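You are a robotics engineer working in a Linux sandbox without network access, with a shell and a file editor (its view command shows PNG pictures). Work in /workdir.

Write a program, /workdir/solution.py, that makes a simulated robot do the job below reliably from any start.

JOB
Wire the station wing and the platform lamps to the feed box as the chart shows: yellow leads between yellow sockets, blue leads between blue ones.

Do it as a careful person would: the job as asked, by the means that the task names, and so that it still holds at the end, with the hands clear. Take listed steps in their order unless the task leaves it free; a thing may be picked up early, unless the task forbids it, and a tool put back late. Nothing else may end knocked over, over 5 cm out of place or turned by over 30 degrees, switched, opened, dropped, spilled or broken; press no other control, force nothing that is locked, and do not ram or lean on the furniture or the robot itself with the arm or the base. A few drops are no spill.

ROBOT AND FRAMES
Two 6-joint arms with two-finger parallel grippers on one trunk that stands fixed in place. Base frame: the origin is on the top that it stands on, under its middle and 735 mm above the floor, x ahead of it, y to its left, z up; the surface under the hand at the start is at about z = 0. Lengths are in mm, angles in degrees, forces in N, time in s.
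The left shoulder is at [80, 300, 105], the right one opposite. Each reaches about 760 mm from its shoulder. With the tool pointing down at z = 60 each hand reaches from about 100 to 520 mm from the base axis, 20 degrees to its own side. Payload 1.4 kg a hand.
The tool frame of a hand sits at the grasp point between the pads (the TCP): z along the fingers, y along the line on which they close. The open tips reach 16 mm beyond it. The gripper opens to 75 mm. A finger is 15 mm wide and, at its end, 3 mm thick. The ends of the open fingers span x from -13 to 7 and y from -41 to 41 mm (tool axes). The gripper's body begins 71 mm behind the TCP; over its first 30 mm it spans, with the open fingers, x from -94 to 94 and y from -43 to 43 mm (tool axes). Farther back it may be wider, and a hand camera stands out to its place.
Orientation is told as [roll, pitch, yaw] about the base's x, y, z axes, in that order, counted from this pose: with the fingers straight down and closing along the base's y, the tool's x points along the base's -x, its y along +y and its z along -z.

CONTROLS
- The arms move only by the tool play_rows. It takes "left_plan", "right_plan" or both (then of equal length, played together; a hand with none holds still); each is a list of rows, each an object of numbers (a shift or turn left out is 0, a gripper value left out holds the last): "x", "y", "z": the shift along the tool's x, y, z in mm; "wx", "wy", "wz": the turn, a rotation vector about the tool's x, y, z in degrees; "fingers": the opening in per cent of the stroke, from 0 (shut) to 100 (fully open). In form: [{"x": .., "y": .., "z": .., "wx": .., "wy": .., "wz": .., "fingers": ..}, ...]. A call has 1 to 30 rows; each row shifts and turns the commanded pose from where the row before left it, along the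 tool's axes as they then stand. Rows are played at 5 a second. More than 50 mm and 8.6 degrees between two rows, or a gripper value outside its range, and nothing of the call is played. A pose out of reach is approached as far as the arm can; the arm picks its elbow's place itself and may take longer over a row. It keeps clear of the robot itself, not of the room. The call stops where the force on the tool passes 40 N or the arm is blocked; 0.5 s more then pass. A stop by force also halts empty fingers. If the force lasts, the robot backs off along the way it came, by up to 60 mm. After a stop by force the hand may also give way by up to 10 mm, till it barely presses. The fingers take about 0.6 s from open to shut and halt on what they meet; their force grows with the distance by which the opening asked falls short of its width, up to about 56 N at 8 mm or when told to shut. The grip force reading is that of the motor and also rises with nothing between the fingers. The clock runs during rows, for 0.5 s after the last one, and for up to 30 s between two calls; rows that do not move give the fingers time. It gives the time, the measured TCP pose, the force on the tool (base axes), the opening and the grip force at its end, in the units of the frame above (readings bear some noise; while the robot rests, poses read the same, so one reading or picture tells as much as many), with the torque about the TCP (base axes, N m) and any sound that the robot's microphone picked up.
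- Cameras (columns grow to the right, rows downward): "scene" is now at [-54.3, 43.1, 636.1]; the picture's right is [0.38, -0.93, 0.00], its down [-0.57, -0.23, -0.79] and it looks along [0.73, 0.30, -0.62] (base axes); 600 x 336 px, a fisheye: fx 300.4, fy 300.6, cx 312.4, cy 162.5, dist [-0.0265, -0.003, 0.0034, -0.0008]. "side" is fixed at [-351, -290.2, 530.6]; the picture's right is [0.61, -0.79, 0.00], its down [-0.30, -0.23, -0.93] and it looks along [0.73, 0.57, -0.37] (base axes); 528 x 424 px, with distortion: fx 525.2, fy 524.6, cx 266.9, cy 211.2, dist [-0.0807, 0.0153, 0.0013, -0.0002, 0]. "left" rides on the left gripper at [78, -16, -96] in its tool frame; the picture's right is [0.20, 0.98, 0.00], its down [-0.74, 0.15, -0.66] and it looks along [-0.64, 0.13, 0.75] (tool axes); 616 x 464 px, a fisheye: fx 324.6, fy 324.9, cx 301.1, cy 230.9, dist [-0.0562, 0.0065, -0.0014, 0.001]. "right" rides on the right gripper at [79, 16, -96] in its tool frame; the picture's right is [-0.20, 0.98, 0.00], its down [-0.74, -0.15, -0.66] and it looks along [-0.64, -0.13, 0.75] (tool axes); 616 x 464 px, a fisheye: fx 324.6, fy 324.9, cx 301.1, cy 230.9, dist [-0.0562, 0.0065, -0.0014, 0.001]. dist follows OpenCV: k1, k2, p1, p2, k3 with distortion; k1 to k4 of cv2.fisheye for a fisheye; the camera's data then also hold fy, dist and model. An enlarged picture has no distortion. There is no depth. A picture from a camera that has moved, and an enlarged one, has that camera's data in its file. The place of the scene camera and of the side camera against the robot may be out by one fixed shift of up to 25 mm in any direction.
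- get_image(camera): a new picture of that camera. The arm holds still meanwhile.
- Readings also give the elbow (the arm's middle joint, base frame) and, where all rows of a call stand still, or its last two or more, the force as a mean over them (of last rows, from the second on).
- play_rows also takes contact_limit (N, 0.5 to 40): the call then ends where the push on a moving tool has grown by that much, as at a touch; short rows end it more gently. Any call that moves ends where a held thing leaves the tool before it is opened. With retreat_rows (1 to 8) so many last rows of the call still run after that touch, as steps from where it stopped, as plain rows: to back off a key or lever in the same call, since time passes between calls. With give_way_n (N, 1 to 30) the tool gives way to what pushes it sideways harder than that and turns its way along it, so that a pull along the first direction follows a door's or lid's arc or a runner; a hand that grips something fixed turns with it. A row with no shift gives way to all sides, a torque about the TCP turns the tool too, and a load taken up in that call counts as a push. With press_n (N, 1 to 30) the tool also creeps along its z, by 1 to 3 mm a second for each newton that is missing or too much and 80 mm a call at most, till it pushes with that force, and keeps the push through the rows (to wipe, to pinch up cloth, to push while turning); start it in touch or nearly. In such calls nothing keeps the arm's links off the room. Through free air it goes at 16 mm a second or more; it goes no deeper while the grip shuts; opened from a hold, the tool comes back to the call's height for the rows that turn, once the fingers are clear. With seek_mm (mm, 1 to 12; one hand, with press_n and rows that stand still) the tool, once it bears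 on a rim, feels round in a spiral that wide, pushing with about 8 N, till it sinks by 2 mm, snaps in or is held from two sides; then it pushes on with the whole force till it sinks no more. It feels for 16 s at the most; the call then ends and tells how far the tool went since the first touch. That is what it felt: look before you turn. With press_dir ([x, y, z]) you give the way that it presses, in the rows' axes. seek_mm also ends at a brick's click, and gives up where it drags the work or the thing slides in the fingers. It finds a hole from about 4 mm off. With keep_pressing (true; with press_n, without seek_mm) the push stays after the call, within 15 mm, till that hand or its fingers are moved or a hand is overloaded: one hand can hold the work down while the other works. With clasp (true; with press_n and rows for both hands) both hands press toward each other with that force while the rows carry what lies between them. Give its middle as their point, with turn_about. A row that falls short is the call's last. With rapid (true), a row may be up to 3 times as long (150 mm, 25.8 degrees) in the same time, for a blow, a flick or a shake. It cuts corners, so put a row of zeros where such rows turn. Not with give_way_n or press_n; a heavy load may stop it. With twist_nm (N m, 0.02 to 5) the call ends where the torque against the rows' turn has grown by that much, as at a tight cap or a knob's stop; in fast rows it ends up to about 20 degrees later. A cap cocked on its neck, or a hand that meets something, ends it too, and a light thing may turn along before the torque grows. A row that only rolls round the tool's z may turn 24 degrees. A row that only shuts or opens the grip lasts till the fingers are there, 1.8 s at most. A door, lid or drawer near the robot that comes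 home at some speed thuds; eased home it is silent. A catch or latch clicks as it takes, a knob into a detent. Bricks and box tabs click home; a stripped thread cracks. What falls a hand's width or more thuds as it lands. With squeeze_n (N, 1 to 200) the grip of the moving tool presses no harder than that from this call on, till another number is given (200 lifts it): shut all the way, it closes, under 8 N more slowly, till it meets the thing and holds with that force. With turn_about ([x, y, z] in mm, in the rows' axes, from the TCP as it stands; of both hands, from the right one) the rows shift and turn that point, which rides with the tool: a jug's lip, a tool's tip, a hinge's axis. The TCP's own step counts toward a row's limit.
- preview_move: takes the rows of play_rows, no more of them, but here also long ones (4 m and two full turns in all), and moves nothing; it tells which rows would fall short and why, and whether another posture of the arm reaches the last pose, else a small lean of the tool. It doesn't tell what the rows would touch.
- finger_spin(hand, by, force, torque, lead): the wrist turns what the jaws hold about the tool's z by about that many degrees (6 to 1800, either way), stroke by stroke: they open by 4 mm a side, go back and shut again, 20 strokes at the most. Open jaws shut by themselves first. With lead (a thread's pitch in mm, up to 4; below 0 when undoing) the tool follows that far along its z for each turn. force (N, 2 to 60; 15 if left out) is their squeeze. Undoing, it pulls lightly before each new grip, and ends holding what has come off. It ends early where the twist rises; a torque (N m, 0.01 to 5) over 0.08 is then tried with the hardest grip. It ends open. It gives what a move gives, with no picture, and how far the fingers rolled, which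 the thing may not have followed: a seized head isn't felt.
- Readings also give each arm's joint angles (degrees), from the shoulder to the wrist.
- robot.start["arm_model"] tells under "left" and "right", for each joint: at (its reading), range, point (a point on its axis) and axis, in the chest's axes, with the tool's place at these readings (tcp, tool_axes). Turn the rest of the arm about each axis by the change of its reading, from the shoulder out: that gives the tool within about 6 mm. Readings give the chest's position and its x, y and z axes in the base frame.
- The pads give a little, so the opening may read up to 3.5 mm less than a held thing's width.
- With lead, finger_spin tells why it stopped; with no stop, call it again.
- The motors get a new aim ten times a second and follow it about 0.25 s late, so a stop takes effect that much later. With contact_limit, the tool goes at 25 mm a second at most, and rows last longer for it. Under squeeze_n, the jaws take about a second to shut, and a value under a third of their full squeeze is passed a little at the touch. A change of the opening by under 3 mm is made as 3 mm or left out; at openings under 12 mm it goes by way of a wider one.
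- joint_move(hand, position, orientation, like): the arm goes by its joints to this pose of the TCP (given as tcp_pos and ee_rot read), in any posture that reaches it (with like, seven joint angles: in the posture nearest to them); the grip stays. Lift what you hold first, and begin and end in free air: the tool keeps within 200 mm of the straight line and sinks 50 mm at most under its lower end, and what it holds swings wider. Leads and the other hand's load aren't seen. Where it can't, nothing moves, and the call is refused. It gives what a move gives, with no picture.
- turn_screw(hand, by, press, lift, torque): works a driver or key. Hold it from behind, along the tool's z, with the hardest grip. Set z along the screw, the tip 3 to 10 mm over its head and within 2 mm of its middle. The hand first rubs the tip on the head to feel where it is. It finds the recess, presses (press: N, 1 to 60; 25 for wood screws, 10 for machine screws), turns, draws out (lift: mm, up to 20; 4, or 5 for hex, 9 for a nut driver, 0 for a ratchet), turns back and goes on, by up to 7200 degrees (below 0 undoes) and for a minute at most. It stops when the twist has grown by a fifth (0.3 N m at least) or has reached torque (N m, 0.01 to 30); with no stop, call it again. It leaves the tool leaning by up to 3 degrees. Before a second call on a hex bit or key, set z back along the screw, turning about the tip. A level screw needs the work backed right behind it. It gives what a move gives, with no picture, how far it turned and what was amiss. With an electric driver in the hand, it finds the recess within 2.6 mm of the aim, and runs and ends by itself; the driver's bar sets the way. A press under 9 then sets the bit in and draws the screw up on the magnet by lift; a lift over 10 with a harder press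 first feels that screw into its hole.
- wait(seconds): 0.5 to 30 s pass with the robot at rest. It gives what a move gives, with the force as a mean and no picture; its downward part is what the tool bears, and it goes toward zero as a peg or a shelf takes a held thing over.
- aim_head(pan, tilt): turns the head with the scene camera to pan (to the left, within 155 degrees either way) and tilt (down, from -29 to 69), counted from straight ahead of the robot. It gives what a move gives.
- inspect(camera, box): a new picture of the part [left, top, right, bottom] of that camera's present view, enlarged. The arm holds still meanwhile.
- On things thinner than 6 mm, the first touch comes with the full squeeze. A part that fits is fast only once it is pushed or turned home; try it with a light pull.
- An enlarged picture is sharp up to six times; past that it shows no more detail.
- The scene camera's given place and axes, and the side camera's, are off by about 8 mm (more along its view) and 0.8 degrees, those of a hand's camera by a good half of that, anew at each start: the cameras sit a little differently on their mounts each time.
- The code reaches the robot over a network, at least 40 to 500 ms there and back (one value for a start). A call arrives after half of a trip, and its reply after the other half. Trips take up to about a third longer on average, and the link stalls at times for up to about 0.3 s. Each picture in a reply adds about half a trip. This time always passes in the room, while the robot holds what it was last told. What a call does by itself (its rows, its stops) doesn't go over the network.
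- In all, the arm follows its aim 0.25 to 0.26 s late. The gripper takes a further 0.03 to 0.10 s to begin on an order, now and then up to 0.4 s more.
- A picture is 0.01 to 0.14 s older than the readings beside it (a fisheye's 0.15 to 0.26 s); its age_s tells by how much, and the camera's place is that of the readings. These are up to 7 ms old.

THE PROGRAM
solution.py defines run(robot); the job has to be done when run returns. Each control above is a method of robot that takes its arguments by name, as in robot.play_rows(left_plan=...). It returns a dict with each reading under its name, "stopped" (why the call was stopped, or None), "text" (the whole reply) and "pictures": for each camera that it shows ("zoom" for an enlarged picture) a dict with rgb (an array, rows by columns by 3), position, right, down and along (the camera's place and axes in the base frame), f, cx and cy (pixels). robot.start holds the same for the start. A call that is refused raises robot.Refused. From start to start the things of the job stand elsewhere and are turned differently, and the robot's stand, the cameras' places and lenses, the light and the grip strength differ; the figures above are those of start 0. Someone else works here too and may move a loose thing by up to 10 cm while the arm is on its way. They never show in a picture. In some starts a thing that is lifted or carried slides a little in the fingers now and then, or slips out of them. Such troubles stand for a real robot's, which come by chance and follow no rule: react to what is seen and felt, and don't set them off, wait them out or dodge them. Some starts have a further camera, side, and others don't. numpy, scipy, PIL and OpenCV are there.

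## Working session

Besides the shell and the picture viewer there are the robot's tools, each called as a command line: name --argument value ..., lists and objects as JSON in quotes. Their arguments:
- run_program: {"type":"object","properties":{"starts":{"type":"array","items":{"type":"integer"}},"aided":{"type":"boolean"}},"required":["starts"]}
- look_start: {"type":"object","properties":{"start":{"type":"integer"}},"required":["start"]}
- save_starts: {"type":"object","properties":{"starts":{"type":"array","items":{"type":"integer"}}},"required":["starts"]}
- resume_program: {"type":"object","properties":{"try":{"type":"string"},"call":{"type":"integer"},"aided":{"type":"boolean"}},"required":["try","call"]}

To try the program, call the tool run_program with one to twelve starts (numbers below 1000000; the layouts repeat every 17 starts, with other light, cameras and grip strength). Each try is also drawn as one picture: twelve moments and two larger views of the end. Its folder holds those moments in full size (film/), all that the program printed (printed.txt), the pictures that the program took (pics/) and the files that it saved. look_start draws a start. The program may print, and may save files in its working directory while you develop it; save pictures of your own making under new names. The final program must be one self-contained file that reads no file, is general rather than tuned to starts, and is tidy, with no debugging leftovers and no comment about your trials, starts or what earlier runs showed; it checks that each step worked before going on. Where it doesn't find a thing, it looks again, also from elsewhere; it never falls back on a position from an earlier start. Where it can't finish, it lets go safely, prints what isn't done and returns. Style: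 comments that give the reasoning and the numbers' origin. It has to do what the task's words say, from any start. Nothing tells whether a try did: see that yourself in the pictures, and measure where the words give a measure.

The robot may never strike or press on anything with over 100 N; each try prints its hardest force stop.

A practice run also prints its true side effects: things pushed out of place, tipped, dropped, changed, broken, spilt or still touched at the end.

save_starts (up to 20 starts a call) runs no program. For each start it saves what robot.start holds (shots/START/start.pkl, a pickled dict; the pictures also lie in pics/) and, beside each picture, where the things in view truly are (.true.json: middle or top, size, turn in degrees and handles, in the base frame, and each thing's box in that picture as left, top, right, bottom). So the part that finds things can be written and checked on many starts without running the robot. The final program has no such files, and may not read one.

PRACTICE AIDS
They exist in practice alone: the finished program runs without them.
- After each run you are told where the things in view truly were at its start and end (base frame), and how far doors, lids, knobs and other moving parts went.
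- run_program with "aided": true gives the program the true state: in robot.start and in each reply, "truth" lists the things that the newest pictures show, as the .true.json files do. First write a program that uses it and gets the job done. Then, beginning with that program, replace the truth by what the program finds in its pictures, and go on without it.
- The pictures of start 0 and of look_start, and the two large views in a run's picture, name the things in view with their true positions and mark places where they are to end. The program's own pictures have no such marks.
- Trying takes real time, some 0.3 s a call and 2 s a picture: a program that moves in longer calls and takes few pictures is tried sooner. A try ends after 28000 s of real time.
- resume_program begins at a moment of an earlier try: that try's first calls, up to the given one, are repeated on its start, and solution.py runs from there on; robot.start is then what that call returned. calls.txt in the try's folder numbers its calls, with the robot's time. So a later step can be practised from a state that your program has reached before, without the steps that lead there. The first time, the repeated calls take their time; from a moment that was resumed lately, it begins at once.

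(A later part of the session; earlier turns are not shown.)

```bash
cd /workdir && ls && ls src && wc -c src/p*.py && ls runs | tail -15
```

```text
__pycache__
ba.pkl
brief.py
brief.sh
build.py
cal0.pkl
cal7.pkl
clut.py
core.py
cross.py
des.py
dev.py
ds.py
dsheet.py
edit.py
ent.py
fit0.py
fp.py
held.py
held_ref.pkl
hv.py
ins.py
last.sh
layouts.pkl
meta.py
obs.pkl
pics
piv.py
piv2.py
piv3.py
reach.py
runs
sheet.py
shots
solution.py
src
src_ctx2
src_ctx3
src_ctx4
src_ctx5
src_ctx6
src_ctx7
src_ctx8
start0
surv.py
t1.py
t10.py
t11.py
t12.py
t13.py
t14.py
t15.py
t16.py
t17.py
t18.py
t19.py
t2.py
t20.py
t21.py
t22.py
t23.py
t24.py
t25.py
t26.py
t3.py
t30.py
t31.py
t32.py
t32_52.pkl
t32_67.pkl
t33.py
t34.py
t4.py
t40.py
t5.py
t6.py
t7.py
t8.py
t9.py
tips.py
v
views.pkl
__pycache__
devlib.py
p1_geometry.py
p2_board.py
p3_arm.py
p4_plug.py
p5_hand.py
p6_survey.py
p7_work.py
p8_job.py
track.py
x1.py
x10.py
x11.py
x12.py
x13.py
x2.py
x3.py
x4.py
x5.py
x6.py
x7.py
x8.py
x9.py
x_common.py
x_help.py
x_limit.py
 4832 src/p1_geometry.py
10839 src/p2_board.py
11767 src/p3_arm.py
 7260 src/p4_plug.py
10273 src/p5_hand.py
 4775 src/p6_survey.py
28515 src/p7_work.py
13530 src/p8_job.py
91791 total
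028_start120
029_start120
030_start106
031_start136
031_start137
031_start138
031_start139
031_start140
031_start141
031_start144
031_start145
031_start147
031_start148
031_start149
031_start151
```

```bash
cd /workdir && cat src/p7_work.py
```

```text
# ---------------------------------------------------------------- picking up and putting down
# A plug lies flat but goes in upright, so the hand must turn by 90 degrees with it. It holds the
# plug leaning back as far as its body allows, and then stands 56 degrees from upright at the socket.

TILT = 34.0
TILTS = (TILT, 25, 15, 5, -5, -15, -25)
FAR_TILT = -38  # reaches 60 mm farther, but the camera all but lies on the table
OPEN = 22.0   # 4.5 mm of play beside a plug, and clear of its neighbour 34 mm away
HOVER = 16.0  # the fingertips then pass 5 mm over a lying plug
DRAW = 35.0   # as much cord as has to lie straight to pass between the fingers


def hold(tilt=TILT, reverse=False, shy=0.0):
    """A lying plug's pose in the tool's frame when the open fingertips touch the table on both sides of it.
    Its pin points to the camera's side unless `reverse`. At full tilt the fingers end 5 mm short of
    its shoulder: the pads then hold 16 mm of the body, which keeps it from pivoting under the push.
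    To get past a neighbour, the hand can shy away from one side by some mm, and lean twice as many degrees."""
    axes = turn(-tilt * EY) @ turn((180 - 2 * shy) * EX)
    lowest = max(-axes[:, 2] @ corner for corner in product((7, -8), (-OPEN / 2, OPEN / 2), [16]))
    middle = axes @ (0.2 * tilt - 0.5, shy, AXIS_HEIGHT - lowest)
    axes = axes @ turn(180 * reverse * EZ)
    return pose(axes, middle - axes @ MIDDLE)


def around(plug):
    return apply(plug, [(PIN + 3, 0, 0), (-40, 0, 0), (-13, 15, 0), (-13, -15, 0)])


class Picker:
    """Gets a lying plug into the fingers at full tilt."""

    def __init__(self, hand):
        self.hand, self.arm, self.calibration = hand, hand.arm, hand.calibration
        self.held = None    # the pose of the plug in the fingers, in the tool's frame
        self.seen = None    # the same in the camera's frame, once it has been measured
        self.origin = None  # the tool's pose where the fingers shut

    def leeway(self, plug, grip, obstacles, room=3.0):
        """How far the hand keeps off the obstacles with this grip; below 0 also where it cannot reach."""
        tool = flat(plug) @ inverse(grip)
        # Bent beyond 152 degrees, the elbow folds the hand against the arm's own foot.
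        unfolded = 152 - self.calibration.joints(tool)[2]
        if min(self.hand.room(tool), unfolded) < room or self.hand.room(shifted(tool, HOVER * EZ)) < 0:
            return -99
        return clearance(tool, OPEN, obstacles)

    def best_grip(self, plug, colour, obstacles, top, failed=()):
        """The cost, the arguments for `hold` and the leeway of the easiest grip on this plug."""
        options = []
        for tilt, reverse in product((*TILTS, FAR_TILT), (False, True)):
            detour = 250 if tilt == FAR_TILT else 60 if reverse else 0 if tilt == TILT else 15
            detour += sum(30 for old in failed if abs(old[0] - tilt) < 15 and old[1] == reverse)
            for shy in (0, 2, -2):
                leeway = self.leeway(plug, hold(tilt, reverse, shy), obstacles)
                if leeway == -99 and not shy:
                    break
                tool = flat(plug) @ inverse(hold(tilt, reverse, shy))
                risk = top.clutter(tool, plug, colour) + self.hand.stretch(self.calibration.joints(tool))
                options.append((detour + abs(tilt - 15) / 5 + 4 * abs(shy) + 6 * max(4 - leeway, 0) ** 1.5 + risk,
                                (tilt, reverse, shy), leeway))
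        return min(options, default=(np.inf, None, -99))

    def free_place(self, plug, colour, grip, obstacles, top, anchor):
        """The nearest pose to which the plug can be carried with this grip, and where it can be held at
        full tilt. `anchor` is where its cord is fast, if anywhere."""
        tilt, reverse, _ = grip
        heading, foot, options = heading_of(plug[:3, 0]), self.hand.foot(), []
        for x, y, by in product(range(-290, -89, 20), range(-300, 301, 20), range(-180, 180, 10)):
            place = np.array([x, y, AXIS_HEIGHT])
            if anchor is None or np.linalg.norm(place - anchor) < 370:
                # The cord bends least if the plug swings about a point a finger's length behind it.
                swing = apply(plug, MIDDLE - 60 * EX) + (60 + DRAW / 2) * towards(heading + by)
                # The arm works best from 220 to 420 mm out.
                awkward = max(abs(np.linalg.norm((place - foot)[:2]) - 320) - 100, 0)
                options.append((np.linalg.norm(place - swing) + abs(by) + 1.5 * awkward, place, by))
        best = (np.inf, None)
        for cost, place, by in sorted(options, key=lambda option: option[0]):
            if cost > best[0]:
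                break
            target = lying(place, heading + by)
            # After a reversed grip the hand has to let go, and the cord then undoes up to half of the turn.
            then = [(0, hold(15)), (-np.clip(by / 2, -40, 40), hold(15))] if reverse else [(0, hold())]
            needs = [(0, hold(tilt, reverse)), *then, (0, hold(tilt, reverse) @ pose(place=(DRAW, 0, -10)))]
            if all(self.leeway(lying(place, heading + by + more), need, obstacles, 6) > 7 for more, need in needs):
                tool = target @ inverse(hold())
                cost += top.clutter(tool, plug, colour, 10) + 8 * self.hand.stretch(self.calibration.joints(tool))
                best = min(best, (cost, target), key=lambda b: b[0])
        if best[1] is None:
            raise Trouble("there is no free place to turn the plug at")
        return best[1]

    def go_over(self, tool, height, margin=40):
        """Travels to that height over this pose of the tool."""
        q = self.calibration.joints(tool)
        if self.hand.room(tool) < -5 or not self.hand.travel(self.hand.corrected(q, tool, shifted(tool, height * EZ)), margin):
            raise Trouble("the hand cannot get there")

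    def see_lying(self, guesses, colour):
        """The pose of the plug that lies near one of these poses, as the hand's camera sees it."""
        camera = self.hand.camera()
        close = self.hand.enlarged(camera, np.concatenate([around(guess) for guess in guesses]))
        plug, merit, height = None, 0, apply(guesses[0], MIDDLE)[2]
        starts = [(0, 0, 0), *((*by, 0) for by in ((6, 0), (-6, 0), (0, 4), (0, -4))),
                  (0, 0, 14), (0, 0, -14), (12, 0, 0), (-12, 0, 0)]
        for roll, (along, aside, by), guess in product((0, 30), starts, guesses):
            start = lying(apply(guess, MIDDLE + (along, aside, 0)), heading_of(guess[:3, 0]) + by) @ pose(turn(roll * EX))
            fit, share = fit_plug(close, camera, start, colour, (8, 5, 10, 5, 5, 4), self.hand.past_fingers)
            # A fit that floats over the table or sinks into it has most likely caught the wrong edges.
            share -= 0.02 * max(abs(apply(fit, MIDDLE)[2] - height) - 3, 0)
            if share > merit:
                plug, merit = fit, share
            if merit > 0.72:
                break
        say('  lying', merit and apply(plug, MIDDLE).round(1), merit and round(heading_of(plug[:3, 0])), merit and np.degrees(plug[2, :2]).round(0), round(merit, 2), (roll, along, aside, by))
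        dump('lying', close, camera=camera, guesses=guesses, colour=colour, tool=self.hand.tool(), width=self.arm.width, fit=plug, share=merit)
        if merit < 0.3:
            raise Trouble("the plug is not clearly seen")
        return plug

    def find(self, plug, colour):
        """Looks for the plug from above; the head's camera may have had it some mm wrong, or it was moved."""
        wide, camera, _ = self.hand.look()
        middle, heading = apply(plug, MIDDLE), heading_of(plug[:3, 0])
        top = TopView([wide], self.hand.camera(), middle - 80, middle + 80, level_of(plug))
        found = [apply(p, MIDDLE) for p, *_ in top.plugs(colour, 0.65) if abs(p[:3, 0] @ plug[:3, 0]) > 0.9]
        nearest = min(found, key=lambda place: np.linalg.norm(place - middle), default=middle)
        dump('find', wide, camera=camera, plug=plug, colour=colour)
        # Its twin lies 40 mm away.
        if np.linalg.norm(nearest - middle) > 18 + self.hand.stretch(self.arm.q):
            nearest = middle
        return self.see_lying([lying(nearest, heading), lying(middle, heading)], colour)

    def land(self, plug, colour, grip, width):
        """Sets the fingertips down on the table so that the plug lies at `grip` in the tool's frame.
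        They hover, looking and correcting, till the slanting way down will pass on either side of
        the plug's widest line and end at the right point of its length."""
        arm, hand = self.arm, self.hand
        # Open fingers hide less of the plug, but if they shut on the way down they could pinch a hanging cord.
        arm.grip(60 if width else 0)
        self.go_over(flat(plug) @ inverse(grip), 52)
        plug = self.find(plug, colour)
        arm.grip(width)
        goal = arm.q
        for attempt in range(6):
            axes = flat(plug)[:3, :3]
            up = axes @ (hand.rising(plug) @ axes * (HOVER, HOVER - AXIS_HEIGHT, HOVER))
            # The shoulder will also turn the hand on the way down, by up to 7 degrees.
            lean = self.calibration.tool(raised(self.calibration.joints(flat(plug) @ inverse(grip)), HOVER), 0)[:3, :3]
            wanted = pose(lean, apply(plug, MIDDLE) + up - lean @ apply(grip, MIDDLE))
            goal = hand.corrected(goal, hand.tool(), wanted, 1 if attempt < 2 else 0.7)
            if not hand.arrive(goal):
                raise Trouble("the hand met something over the plug")
            plug = self.see_lying([plug], colour)
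            miss = apply(hand.tool() @ grip, MIDDLE) - apply(plug, MIDDLE) - up
            along, aside, _ = (miss - miss[2] * hand.rising(plug)) @ axes
            say('  hover', round(along, 1), round(aside, 1), round(miss[2], 1))
            if max(abs(along) - 0.5, abs(aside), abs(miss[2]) - 3.5) < 1.3 + 0.3 * attempt:
                # Pressed onto the table, leaning fingers would skid forward; so they come down by steps.
                for short in (3, 0, 0):
                    height = apply(hand.tool() @ grip, MIDDLE)[2] - apply(plug, MIDDLE)[2]
                    if height > 1.3:
                        hand.sink(height - short)
                say('  landed', (apply(hand.tool() @ grip, MIDDLE) - apply(plug, MIDDLE)) @ flat(plug)[:3, :3], arm.reply['left_contact_force'])
                return plug
        raise Trouble("the fingers do not come to rest beside the plug")

    def nudge(self, plug, colour, way, obstacles):
        """Draws a plug so far away from the board with the shut fingers."""
        arm, hand, middle, skin = self.arm, self.hand, apply(plug, MIDDLE), skin_of([plug])
        # The tips, 6 mm thick, go down just behind the plug, or midway between its flat top and the box's face.
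        behind = skin[np.abs(skin[:, 1] - middle[1]) < 9, 0].max() + 5
        tip = np.array([min(behind, (middle[0] + FRONT) / 2 + 2), middle[1], 0])
        tall = obstacles[obstacles[:, 2] > DECK + 4]
        tools = [pose(turn(-15 * EY) @ turn(heading * EZ) @ turn(-tilt * EY) @ turn(180 * EX), tip) @ pose(place=-16 * EZ)
                 for heading in (90, -90) for tilt in (0, 10, -10, 20, -20)]
        tool = max(tools, key=lambda t: min(hand.room(t), 8) + min(clearance(t, 0, tall), 3))
        say('  NUDGE', way, tip, [round(hand.room(t)) for t in tools], round(hand.room(tool)), round(clearance(tool, 0, tall), 1))
        grip = inverse(tool) @ flat(plug)
        plug = self.land(plug, colour, grip, 0)
        # The soft wrist trails by some mm, so the readings have to tell when the stroke is done.
        goal, end = raised(arm.q, -6), apply(plug, MIDDLE)[0] - way + 6.4 + 3
        for _ in range(15):
            left = apply(hand.tool(), 16 * EZ)[0] - end
            say('  stroke', round(left, 1), apply(hand.tool(), 16 * EZ), arm.reply['left_contact_force'])
            if left < 1.5:
                break
            goal = hand.corrected(goal, hand.tool(), shifted(hand.tool(), -max(0.6 * left, 3) * EX))
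            arm.sweep([goal], 1, 5)
        dump('nudged', hand.picture())
        self.lift()

    def lift(self):
        """Lifts the hand off the table: first with the shoulder alone, then up and away from the board."""
        self.hand.sink(-12)
        self.hand.shift(35 * EZ - 8 * EX)

    def shut(self, grip, colour):
        self.arm.grip(0)
        self.held, self.seen, self.origin = grip, None, self.hand.tool()
        say('  grip', self.arm.width, self.arm.reply['t'])
        self.lift()
        self.see_held(colour)

    def see_held(self, colour, close=None):
        """Measures how the plug sits in the fingers; it may have slid or turned since the last look."""
        # The pads give, so the body's 11 to 13 mm read as 9.5 to 12.
        if self.arm.width < 7.5:
            self.held = None
            raise Trouble("the plug is not in the fingers")
        mount = self.calibration.mount()
        close = close or self.hand.enlarged(mount, around(self.held))

        def clear(points):
            return (np.abs(points[:, 1]) < 4) | (points @ (0.83, 0, 0.56) > 16)

        def fit(start, near, lowering=3):
            return fit_plug(close, mount, start, colour, (10, 8, 2, 4, 2, lowering), clear, near)

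        def better(a, b):
            return b if b[1] > a[1] else a

        # Gloss on the plug can make it look smaller, and so farther off. Hence it counts as being where it was
        # last seen, unless that fits clearly worse; and a new fit is tried nearer to the camera as well.
        best = kept = (None, 0) if self.seen is None else fit(mount @ self.seen, True, 0.1)
        if kept[1] < 0.75:
            best = (self.held, 0)
            for lower, shift, roll, pivot in product((0, 4), (0, -4, 4, 9), (0, 30), (0, -7, 7, -15)):
                best = better(best, fit(self.held @ pose(turn(pivot * EY) @ turn(roll * EX), (shift, 0, -lower)), False))
                if best[1] > 0.82:
                    break
            rough, sight = best[0], unit(apply(best[0], MIDDLE) - mount[:3, 3])
            for nearer, shift in product((4, 8), (0, -1, 1)):
                best = better(best, fit(shifted(rough, -nearer * sight) @ pose(place=shift * nearer / 8 * EX), True))
            best = best if best[1] > kept[1] + 0.1 else kept
        say('  held', best[1] and turn_of(inverse(hold()) @ best[0]).round(0), best[1] and (apply(inverse(hold()) @ best[0], MIDDLE) - MIDDLE).round(1), round(best[1], 2), self.arm.width, 'kept' if best is kept else 'new')
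        dump('held', close, camera=mount, guess=self.held, colour=colour, width=self.arm.width, fit=best[0], share=best[1])
        if best[1] < 0.4:
            raise Trouble("the plug in the fingers is not clearly seen")
        self.held, self.seen = best[0], inverse(mount) @ best[0]

    def sits_well(self):
        """Whether the held plug's shoulder stands clear of the fingertips, with enough of its body between them.
        With the hand over 62 degrees from upright at the socket, its camera would touch the table."""
        along, _, up = apply(inverse(hold()) @ self.held, MIDDLE) - MIDDLE
        return -4.5 < along < 5.5 and -5 < up < 4 and 42 < np.degrees(np.arccos(self.held[2, 0])) < 62 and self.arm.width < 13.2

    def put_down(self, tool, draw=DRAW):
        """Brings the hand down at this pose, till the fingertips bear on the table. On the way it draws the plug
        forward, low over the table: a cord that bent aside would get under a finger and tip the plug up."""
        behind = shifted(tool, -draw * flat(tool @ self.held)[:3, 0])
        self.go_over(behind, 30, 20)
        low = [raised(self.calibration.joints(place), 10) for place in (behind, tool)]
        self.arm.sweep(low, 3, 12)
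        self.hand.arrive(low[1])
        self.hand.sink(13 + 3 * self.hand.give())  # 3 mm for the calibration's doubt, and 3 N

    def let_go(self):
        self.arm.release(OPEN)
        self.held = None
        self.lift()

    def put_back(self):
        """Ends a step that went wrong: whatever is in the fingers goes back to where it was taken from."""
        with suppress(Trouble):
            if self.held is not None:
                self.put_down(self.origin, 0)
        self.let_go()

    def pivot(self, target, colour, tilt):
        """Lays the plug down and leans the hand back to full tilt. The table keeps the plug level, so that
        it turns between the lightly shut pads and its cord cannot pull it away."""
        arm = self.arm
        self.put_down(target @ inverse(hold(tilt)))
        # Where the hand stopped is where the table is; it aims under that, to keep in touch with 4 N.
        level = apply(self.hand.tool() @ hold(tilt), MIDDLE)[2]
        target = shifted(target, (level - AXIS_HEIGHT - 2 - 4 * self.hand.give()) * EZ)
        say('  down', level - AXIS_HEIGHT, arm.reply['left_contact_force'])
        arm.grip(0, squeeze_n=5)
        arm.follow([self.calibration.joints(target @ inverse(hold(t)))
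                    for t in np.linspace(tilt, TILT + 1, int((TILT - tilt) / 3) + 2)[1:]])
        height = apply(self.hand.tool() @ hold(), MIDDLE)[2] - level
        say('  pivoted', difference(self.hand.tool(), target @ inverse(hold()))[:5], round(height, 1), arm.width, arm.reply['left_contact_force'])
        self.hand.sink(max(height, 0) + 3)  # the calibration is 3 mm out between postures that differ so much
        # For a moment the fingers are just loose, so that the plug drops flat onto the table.
        arm.release(16)
        self.shut(hold(), colour)

    def grasp(self, plug, colour, grip):
        self.land(plug, colour, hold(*grip), OPEN)
        self.shut(hold(*grip[:2]), colour)

    def make_ready(self, plug, colour, grip, obstacles, top, anchor, later):
        """Tells whether the plug that was grasped is now held as it must be. If it is meant for `later`, or was
        grasped the wrong way round, it is laid down instead where it will be easy to get."""
        tilt, reverse, _ = grip
        if tilt == TILT and not (reverse or later) and self.sits_well():
            return True
        target = self.free_place(plug, colour, grip, obstacles, top, anchor)
        say('  CLEAR to' if later else '  TURN to' if reverse else '  REGRIP at', apply(target, MIDDLE).round(0), round(heading_of(target[:3, 0])))
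        if reverse or later:
            self.put_down(target @ inverse(hold(tilt, reverse)))
            self.let_go()
            return False
        self.pivot(target, colour, tilt)
        if not self.sits_well():
            raise Trouble("the plug does not sit well in the fingers")
        return True


# ---------------------------------------------------------------- plugging in

HOME = 13.0  # a pin that is seen this deep, of its 14 mm, is home


class Plugger:
    """Puts the held plug into a socket."""

    def __init__(self, picker, socket, colour):
        self.picker, self.hand, self.arm, self.calibration = picker, picker.hand, picker.arm, picker.calibration
        self.socket, self.colour = socket, colour
        self.camera = None  # the camera's pose at the last look
        self.tip = None     # and where the pin's tip was then, counted from the socket

    def upright(self, grip, wish=0):
        """The pose of a plug that is home in the socket, for a hand with this grip that heads as near
        to `wish` as its joints and the neighbouring plugs allow."""
        radial = heading_of(self.socket - self.hand.foot())
        neighbours = skin_of(standing(other) for other in self.hand.taken if (other != self.socket).any())

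        def merit(heading):
            tool = standing(self.socket, heading) @ inverse(grip)
            return (min(self.hand.room(tool), 12) * 10 + min(clearance(tool, OPEN, neighbours), 8) * 10
                    - abs(heading - wish) * 0.6 - abs(heading - radial) * 0.5)

        return standing(self.socket, max(range(-45, 46, 5), key=merit))

    def see(self, camera):
        """Measures the camera's pose, which is near `camera`, and the place of the pin's tip. Plug and socket
        are seen in the same picture, so that the arm's errors play no part."""
        to_tool = inverse(self.calibration.mount())
        points = np.r_[around(camera @ to_tool @ self.picker.held), [self.socket + (0, 12, -4), self.socket - (0, 12, 4)]]
        close, wide = self.hand.enlarged(camera, points), self.hand.picture()
        self.picker.see_held(self.colour, close)
        best = (camera, None, 0, 0)
        for drop in (0, 4, -4, 8):
            best = max(best, track_board([wide], shifted(camera, -drop * EZ)), key=lambda fit: fit[3])
            if best[2] > 0.7:
                break
        camera, _, share, count = track_board([close, wide], best[0], (5, 3, 3))
        say('  socket tip', (apply(camera @ self.picker.seen, PIN * EX) - self.socket).round(1), 'lean', -np.degrees((camera @ self.picker.seen)[:2, 0]).round(1), round(share, 2), count, self.arm.reply['left_contact_force'])
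        say_if(False, share < 0.55 and dump('nosocket', wide, camera=camera))
        if share < 0.4:
            raise Trouble("the socket is not clearly seen")
        self.camera, self.tip = camera, apply(camera @ self.picker.seen, PIN * EX) - self.socket

    def depth(self, before, likely):
        """How deep the pin is in the hole; as `before` if that cannot be seen. A snap tells that it is all but home."""
        depth = before
        with suppress(Trouble):
            self.see(shifted(self.camera, -(PIN if self.arm.snapped else likely) * EZ - self.tip))
            # Within 12 mm of a socket, only its hole lets the pin go lower than the box's top.
            depth = -self.tip[2] * (np.linalg.norm(self.tip[:2]) < 12)
        return max(depth, 12 * self.arm.snapped)

    def aim(self, home):
        """Brings the pin's tip to 3.5 mm over where it would enter a plug at `home`."""
        hand, goal = self.hand, self.arm.q
        hole = home[:3, 3] - self.socket
        # On the way down the shoulder will lean the plug 2 degrees forward, so it starts leaning back.
        home = home @ pose(place=PIN * EX) @ pose(turn(2 * EY)) @ pose(place=-PIN * EX)
        wide, self.camera, _ = hand.look()
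        dump('aim', wide, camera=self.camera)
        self.picker.see_held(self.colour)
        for attempt in range(8):
            if not self.picker.sits_well():
                raise Trouble("the plug has slid in the fingers")
            # The plug's roll about its own axis is of no account.
            axis = self.picker.held[:3, 0]
            up = unit(np.cross(axis, -EY))
            held = pose(np.c_[axis, np.cross(up, axis), up], self.picker.held[:3, 3])
            wanted = shifted(home, PIN * EZ + (9 if attempt == 0 else 3.5) * hand.rising(home)) @ inverse(held)
            goal = hand.corrected(goal, self.camera @ inverse(self.calibration.mount()), wanted, 1 if attempt < 2 else 0.6)
            before = hand.camera()
            if not hand.arrive(goal, steeply=False):
                raise Trouble("the hand met something over the socket")
            self.see(hand.camera() @ inverse(before) @ self.camera)
            # The hole's funnel takes the pin from 2 mm off.
            if np.linalg.norm(self.tip - hole - self.tip[2] * hand.rising(home)) < 0.7 + 0.2 * attempt and self.tip[2] < 11:
                return
        raise Trouble("the pin does not come to rest over the socket")

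    def push(self, force):
        """Presses down on the plug. 25 N would bend the soft wrist by 25 degrees, so each joint is commanded ahead
        of where it is by just its share of a straight downward force, and by its friction."""
        arm, board = self.arm, self.calibration.board()
        lead = lead_for(arm.q, apply(board, self.socket), -force * board[:3, 2])
        commands = np.linspace(arm.command, arm.q + lead + (0, LAG_UP[1], LAG_UP[2], -LAG_DOWN[3], 0, 0), 4)[1:]
        played = arm.reaches(commands) and arm.play(commands, 2)
        say('  press', force, played, (arm.command - arm.q).round(1), (np.array(arm.reply['left_contact_force']) @ board[:3, :3]).round(1))
        return played

    def drive_home(self, depth, forces):
        """Presses with these forces in turn, till the plug is seen to be home; tells how deep it got."""
        first = inverse(tool_at(self.arm.q))
        for force in forces:
            if depth > HOME:
                break
            # If the hand has turned by 7 degrees, the plug is turning in the fingers.
            holding = self.push(force) and np.linalg.norm(turn_of(first @ tool_at(self.arm.q))) < 7
            if self.arm.snapped or depth > 11 or not holding or force == forces[-1]:
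                depth = self.depth(depth, max(depth, 9))
            if not holding:
                break
        return depth

    def leave(self):
        """Lets go of the standing plug and draws the fingers straight back."""
        self.arm.release(OPEN)
        self.picker.held = None
        self.hand.shift(-45 * self.hand.tool()[:3, 2], 8)

    def insert(self, wish):
        """Puts the held plug into the socket and lets go of it; tells how deep it stands."""
        arm, hand, home = self.arm, self.hand, self.upright(hold(), wish)
        say('  SOCKET', self.socket[1], round(heading_of(-home[:3, 2])))
        if not hand.travel(self.calibration.joints(shifted(home @ inverse(hold()), home[:3, 2] * 25 + 50 * EZ))):
            raise Trouble("the way to the socket is blocked")
        aside = np.zeros(3)
        for _ in range(4):
            self.aim(shifted(home, aside))
            arm.snapped = False
            # The pin slides in freely for 4 mm; if it has not under 8 N, it stands on the rim.
            hand.sink(self.tip[2] + 5)
            self.push(8)
            depth = self.depth(0, 5)
            # Beyond 22 N the wrist trails so far that the robot may take the arm to be blocked.
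            depth = self.drive_home(depth, range(10, 23, 2) if depth > 2 else ())
            if depth > 4:
                self.leave()
                say('  INSERTED', arm.snapped, round(depth, 1), arm.reply['t'])
                return depth
            say('  MISSED', self.tip)
            aside = np.clip(aside - 0.3 * self.tip * (1, 1, 0), -1.5, 1.5)
            arm.ease()
            hand.shift(20 * EZ, 5)
        raise Trouble("the pin does not find the hole")

    def seat(self, depth):
        """Pushes home a plug that stands only so deep in the socket; tells how deep it then is, or None if none is there.
        A steeper grip halves the lever on the wrist, so that it can push harder."""
        arm, hand, picker = self.arm, self.hand, self.picker
        for steeper in (26, 21, 16, 10, 0):
            grip = hold() @ pose(place=MIDDLE + 2 * EX) @ pose(turn(steeper * EY)) @ pose(place=-MIDDLE - 2 * EX)
            tool = shifted(self.upright(grip), (PIN - depth) * EZ) @ inverse(grip)
            if hand.room(tool) > 6:
                break
        say('  SEAT', self.socket[1], round(depth, 1), steeper, round(heading_of(tool[:3, 2])))
        arm.grip(OPEN)
        if not hand.travel(self.calibration.joints(shifted(tool, -60 * tool[:3, 2]))):
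            raise Trouble("the way to the socket is blocked")
        goal, self.camera = arm.q, hand.look()[1]
        try:
            for back in (25, 0, 0, 0, 0):
                goal = hand.corrected(goal, self.camera @ inverse(self.calibration.mount()), shifted(tool, -back * tool[:3, 2]))
                if not hand.arrive(goal):
                    raise Trouble("the hand met something at the socket")
                wide, self.camera, _ = hand.look()
                dump('seat', wide, camera=self.camera)
                say('  seat', back, difference(self.camera @ inverse(self.calibration.mount()), tool).round(1))
                if np.linalg.norm((self.camera @ inverse(self.calibration.mount()) - tool)[:3, 3]) < 2:
                    break
            if arm.grip(0) < 7.5:
                return None
            say('  grip', arm.width)
            picker.held, picker.seen, self.tip, arm.snapped = grip, None, -depth * EZ, False
            depth = max(depth, self.drive_home(depth, (6, 10, 14, 17, 20, 23, 26, 29, 32, 35)))
        finally:
            self.leave()
        say('  SEATED', arm.snapped, round(depth, 1), arm.reply['t'])
        return depth
```

```bash
cd /workdir && cat src/p8_job.py
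```

```text
# ---------------------------------------------------------------- the job

CHART = (("STATION WING", "WING"), ("PLATFORM", "LAMPS"))
# Ever wider searches for plugs: how far the parked arm swings, in case that it hides one,
# the least mark that counts, in case that cords lie across one, and the levels that one may have fallen on.
SEARCHES = ((0, 1.35, LEVELS[:1]), (-40, 1.35, LEVELS), (25, 1.15, LEVELS[:1]), (0, 0.95, LEVELS))


def gap(a, b):
    """How unlike two poses of a plug are, in mm; a degree counts as half of one."""
    return (np.linalg.norm(apply(a, MIDDLE) - apply(b, MIDDLE))
            + abs(wrapped(heading_of(a[:3, 0]) - heading_of(b[:3, 0]))) / 2)


class End:
    """One end of a lead, and the socket that it is meant for."""

    def __init__(self, plug, pair, colour):
        self.plug, self.seen = plug, True  # where its plug was last seen lying, and whether that was just now
        self.pair, self.socket = pair, socket_place(pair, colour)
        self.depth = None  # how deep the hand left it in the socket; 0 if the hand got there but cannot tell
        self.stands = False  # whether it is seen to be there
        self.tries, self.nudges, self.pushes = 0, 0, 0  # how often it was gone for, nudged free and pushed once more
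        self.failed = []  # the grips that came to nothing

    @property
    def done(self):
        return self.stands and self.depth > HOME

    @property
    def at_feed_box(self):
        return abs(self.socket[1]) < STRIP

    @property
    def hemmed_in(self):
        """Whether its plug lies so near the board that the fingers could not get it once cords hang there."""
        x, y, _ = apply(self.plug, MIDDLE)
        return x > -64 and abs(y) < END


class Lead:
    def __init__(self, colour, plugs, pairs):
        """Seen along the plugs, the left one goes to the left socket; the other way round,
        the cord would twist into a loop over the sockets."""
        plugs = plugs if apply(inverse(plugs[0]), plugs[1][:3, 3])[1] < 0 else plugs[::-1]
        self.colour, self.handled = colour, False
        self.ends = [End(plug, pair, colour) for plug, pair in zip(plugs, sorted(pairs, key=PAIRS.get, reverse=True))]

    @property
    def loose(self):
        return [end for end in self.ends if not end.stands]

    @property
    def anchor(self):
        """Where its cord is fast, if anywhere."""
        return next((end.socket for end in self.ends if end.stands), None)

    def unlikeness(self, plugs):
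        """How unlikely it is that its loose plugs now lie there (None: are not seen). A lead that the hand has
        left alone lies as before, or was shifted as a whole; the square root lets one plug go far."""
        before = [end.plug for end in self.loose]
        cost = sum(15 if new is None else np.sqrt(gap(new, old)) * (0.5 if self.handled else 1)
                   for new, old in zip(plugs, before))
        if len(plugs) == 2 and plugs[0] is not None and plugs[1] is not None:
            cost = min(cost, 7 + 2 * np.sqrt(gap(plugs[0] @ inverse(before[0]) @ before[1], plugs[1])))
        return cost


def pair_up(colour, plugs):
    """The two leads of a colour. A lead is laid out doubled, with its plugs side by side.
    The one whose cord lies farther left goes to the station, which is on the left."""
    def apart(a, b):
        return min(gap(a @ pose(place=(0, side, 0)), b) for side in (-40, 40))

    order = min(permutations(plugs, 4), key=lambda p: apart(*p[:2]) + apart(*p[2:]))
    couples = sorted((order[:2], order[2:]), key=lambda couple: -apply(couple[0], (-150, 0, 0))[1])
    return [Lead(colour, couple, pairs) for couple, pairs in zip(couples, CHART)]


class Job:
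    def __init__(self, robot):
        self.robot, self.arm, self.survey = robot, Arm(robot), Survey(robot)
        self.hand = self.picker = None
        self.leads = []
        self.missed = []  # the poses at which the hand found no plug to hold

    def park_right_hand(self):
        """The right hand has no part in the job; it goes up and back, clear of the cords."""
        start = self.robot.start
        roll, pitch, yaw = start["right_ee_rot"]
        tool = pose(turn(yaw * EZ) @ turn(pitch * EY) @ turn(roll * EX) @ DOWN, start["right_tcp_pos"])
        step = inverse(tool) @ pose(turn(-30 * EY) @ DOWN, (310, -300, 300))
        count = int(max(np.linalg.norm(step[:3, 3]) / 30, np.linalg.norm(turn_of(step)) / 6)) + 1
        self.robot.play_rows(right_plan=rows_for(step, count))

    def prepare(self):
        self.park_right_hand()
        q = self.arm.q
        self.arm.sweep([np.r_[q[0], PARKED[1:]], PARKED])
        if not self.survey.find_board():
            raise Trouble("the board was not found")
        say('board', self.survey.board[:3, 3], heading_of(self.survey.board[:3, 0]))
        self.hand = Hand(self.robot, self.arm, self.survey.board)
        self.picker = Picker(self.hand)
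        if not self.hand.calibrate():
            raise Trouble("the hand's camera did not find the board")

    def ends(self):
        return [(lead, end) for lead in self.leads for end in lead.ends]

    def lying(self):
        return [(lead, end) for lead, end in self.ends() if end.seen and not end.stands]

    def loose_plugs(self, colour, count, least, levels):
        """The poses of up to `count` lying plugs. A place loses credit each time that nothing was got there."""
        marked = [(mark - 0.15 * sum(gap(plug, other) < 12 for other in self.missed), plug) for level in levels
                  for plug, mark in self.survey.plugs(colour, count + (1 if least > 1.3 else 4), level, self.hand.taken)]
        plugs = []
        for mark, plug in sorted(marked, key=lambda pair: -pair[0]):
            if mark > least and all(np.linalg.norm(apply(plug, MIDDLE) - apply(other, MIDDLE)) > 11 for other in plugs):
                plugs.append(plug)
        return plugs[:count]

    def look(self, swing, least, levels):
        """Sees which plugs stand in their sockets, finds the loose ones anew and tells each to its lead."""
        parked = PARKED + (swing, 0, 0, 0, 0, 0)
        if not self.hand.travel(parked):
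            self.arm.grip(75)  # in case that a cord has caught on the fingers
            self.hand.travel(parked)
        self.survey.look()
        for lead, end in self.ends():
            end.stands = end.depth is not None and self.survey.filled(end.socket, lead.colour) > (0.2 if end.depth else 0.55)
        self.hand.taken = [end.socket for _, end in self.ends() if end.stands]
        for colour in OUTSIDE:
            leads = [lead for lead in self.leads if lead.colour == colour]
            loose = [end for lead in leads for end in lead.loose]
            if not leads:
                plugs = self.loose_plugs(colour, 4, least, levels)
                self.leads += pair_up(colour, plugs) if len(plugs) == 4 else []
            elif loose:
                plugs, first = self.loose_plugs(colour, len(loose), least, levels), len(leads[0].loose)
                order = min(permutations(plugs + [None] * (len(loose) - len(plugs))),
                            key=lambda p: leads[0].unlikeness(p[:first]) + leads[1].unlikeness(p[first:]))
                for end, plug in zip(loose, order):
                    end.seen = plug is not None
                    end.plug = plug if end.seen else end.plug
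                    say_if(not end.seen, 'NOTE unseen', colour, end.pair)
                for lead in leads:
                    lead.handled &= not all(end.seen for end in lead.loose)

    def obstacles(self, end):
        return self.hand.obstacles(end.plug, [other.plug for _, other in self.lying() if other is not end])

    def turn_of_hand(self, end):
        """The heading that the hand should have at this end's socket. A plug's cord arches to the hand's side,
        along the feed box, and would come down on the other pair's sockets. So the pair that is filled first
        gets a hand turned by 40 degrees, which lays its cords to the front: the one that the arm can reach so."""
        wish = 40 * np.sign(heading_of(-self.hand.foot()))
        return wish if end.at_feed_box and wish * end.socket[1] < 0 else 0

    def turn_at_feed_box(self, end):
        """The feed box comes last, and each of its pairs is filled from the middle outwards."""
        return 300 + 120 * (self.turn_of_hand(end) == 0) + 1.5 * abs(end.socket[1])

    def rank(self, lead, end):
        """The order of the ends. Those for the station and the platform come first, the lead nearest the board
        first, while no cords hang there; and so does any plug that has to be got away from the board."""
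        if not end.at_feed_box or end.hemmed_in:
            return -0.6 * max(other.plug[0, 3] for other in lead.loose)
        return self.turn_at_feed_box(end)

    def choose(self):
        """The next step, if there is one."""
        for lead, end in self.ends():
            if end.stands and not end.done and end.pushes < 2:
                return partial(self.seat, lead, end)
        best = (np.inf, None)
        for lead, end in sorted(self.lying(), key=lambda pair: self.rank(*pair)):
            cost = self.rank(lead, end) + 12 * end.tries ** 2
            if end.tries < 12 and cost < best[0]:
                effort, grip, leeway = self.picker.best_grip(end.plug, lead.colour, self.obstacles(end), self.survey.top, end.failed)
                say('    option', lead.colour, end.pair, apply(end.plug, MIDDLE).round(0), round(heading_of(end.plug[:3, 0])), round(cost), np.round(effort), grip, round(leeway, 1))
                cost += min(effort, 200) / 5
                if grip is not None and cost < best[0]:
                    best = (cost, partial(self.plug_in, lead, end, grip, leeway))
        return best[1]

    def make_room(self, end, leeway):
        """Nudges this end's plug or a neighbour, if that gives the fingers more room; tells whether it did."""
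        def leeway_after(moved, way):
            plugs = {other: shifted(other.plug, -way * (other is moved) * EX) for _, other in self.lying()}
            plug = plugs.pop(end)
            obstacles = self.hand.obstacles(plug, plugs.values())
            return max(self.picker.leeway(plug, hold(tilt), obstacles) for tilt in TILTS)

        options = [(min(leeway_after(other, way), 9) - way / 20, lead, other, way) for lead, other in self.lying()
                   if np.linalg.norm((other.plug - end.plug)[:3, 3]) < 50 and level_of(other.plug) == 0
                   for way in (6, 9, 12, 15, 20)]
        after, lead, other, way = max(options, key=lambda option: option[0], default=(-99, None, None, 0))
        if after > leeway + 1:
            lead.handled = True
            end.nudges += 1
            self.picker.nudge(other.plug, lead.colour, way, self.obstacles(other))
        return after > leeway + 1

    def plug_in(self, lead, end, grip, leeway):
        say('PLUG', lead.colour, end.pair, apply(end.plug, MIDDLE).round(0), round(heading_of(end.plug[:3, 0])), grip, round(leeway, 1), self.arm.reply['t'])
        end.tries += 1
        lead.handled = True
        try:
            # After three nudges, every other try is a grip, however tight.
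            if leeway < 2.5 and (end.nudges < 3 or end.tries % 2) and self.make_room(end, leeway):
                return
            self.picker.grasp(end.plug, lead.colour, grip)
        except Trouble:
            end.failed.append(grip)
            self.missed.append(end.plug)
            raise
        later = end.at_feed_box and end.hemmed_in and any(
            self.rank(*pair) < self.turn_at_feed_box(end) for pair in self.lying() if pair[1] is not end)
        if self.picker.make_ready(end.plug, lead.colour, grip, self.obstacles(end), self.survey.top, lead.anchor, later):
            end.depth, end.pushes = 0, 0
            end.depth = Plugger(self.picker, end.socket, lead.colour).insert(self.turn_of_hand(end))
            self.hand.taken.append(end.socket)

    def seat(self, lead, end):
        end.pushes += 1
        # A plug that stands by itself is about half way in, if not more.
        end.depth = Plugger(self.picker, end.socket, lead.colour).seat(max(end.depth, 7))

    def undone(self):
        done = [(end.pair, lead.colour) for lead, end in self.ends() if end.done]
        return [f"{colour} at {pair}" for pairs in CHART for pair in pairs for colour in OUTSIDE if (pair, colour) not in done]

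    def work(self):
        """Looks, takes a step and looks again, till all plugs are seen to stand or no search finds anything to do."""
        search = 0
        while search < len(SEARCHES):
            say_if(search, 'NOTE search', search)
            self.look(*SEARCHES[search])
            if not self.undone():
                break
            if self.arm.reply['t'] > LIMIT: break  # DEV
            step = self.choose()
            search = 0 if step else search + 1
            try:
                if step:
                    step()
            except (Trouble, self.robot.Refused) as trouble:
                say('TROUBLE', trouble)
                self.picker.put_back()


def run(robot):
    job = Job(robot)
    try:
        job.prepare()
        job.work()
    except (Trouble, robot.Refused) as trouble:
        print("Stopped:", trouble)
    say('FINAL', [(end.pair[:1] + lead.colour[0], round(float(end.depth or 0), 1)) for lead, end in job.ends()])
    print("Not plugged in: " + ", ".join(job.undone()) if job.undone() else "All eight plugs are home.")
```

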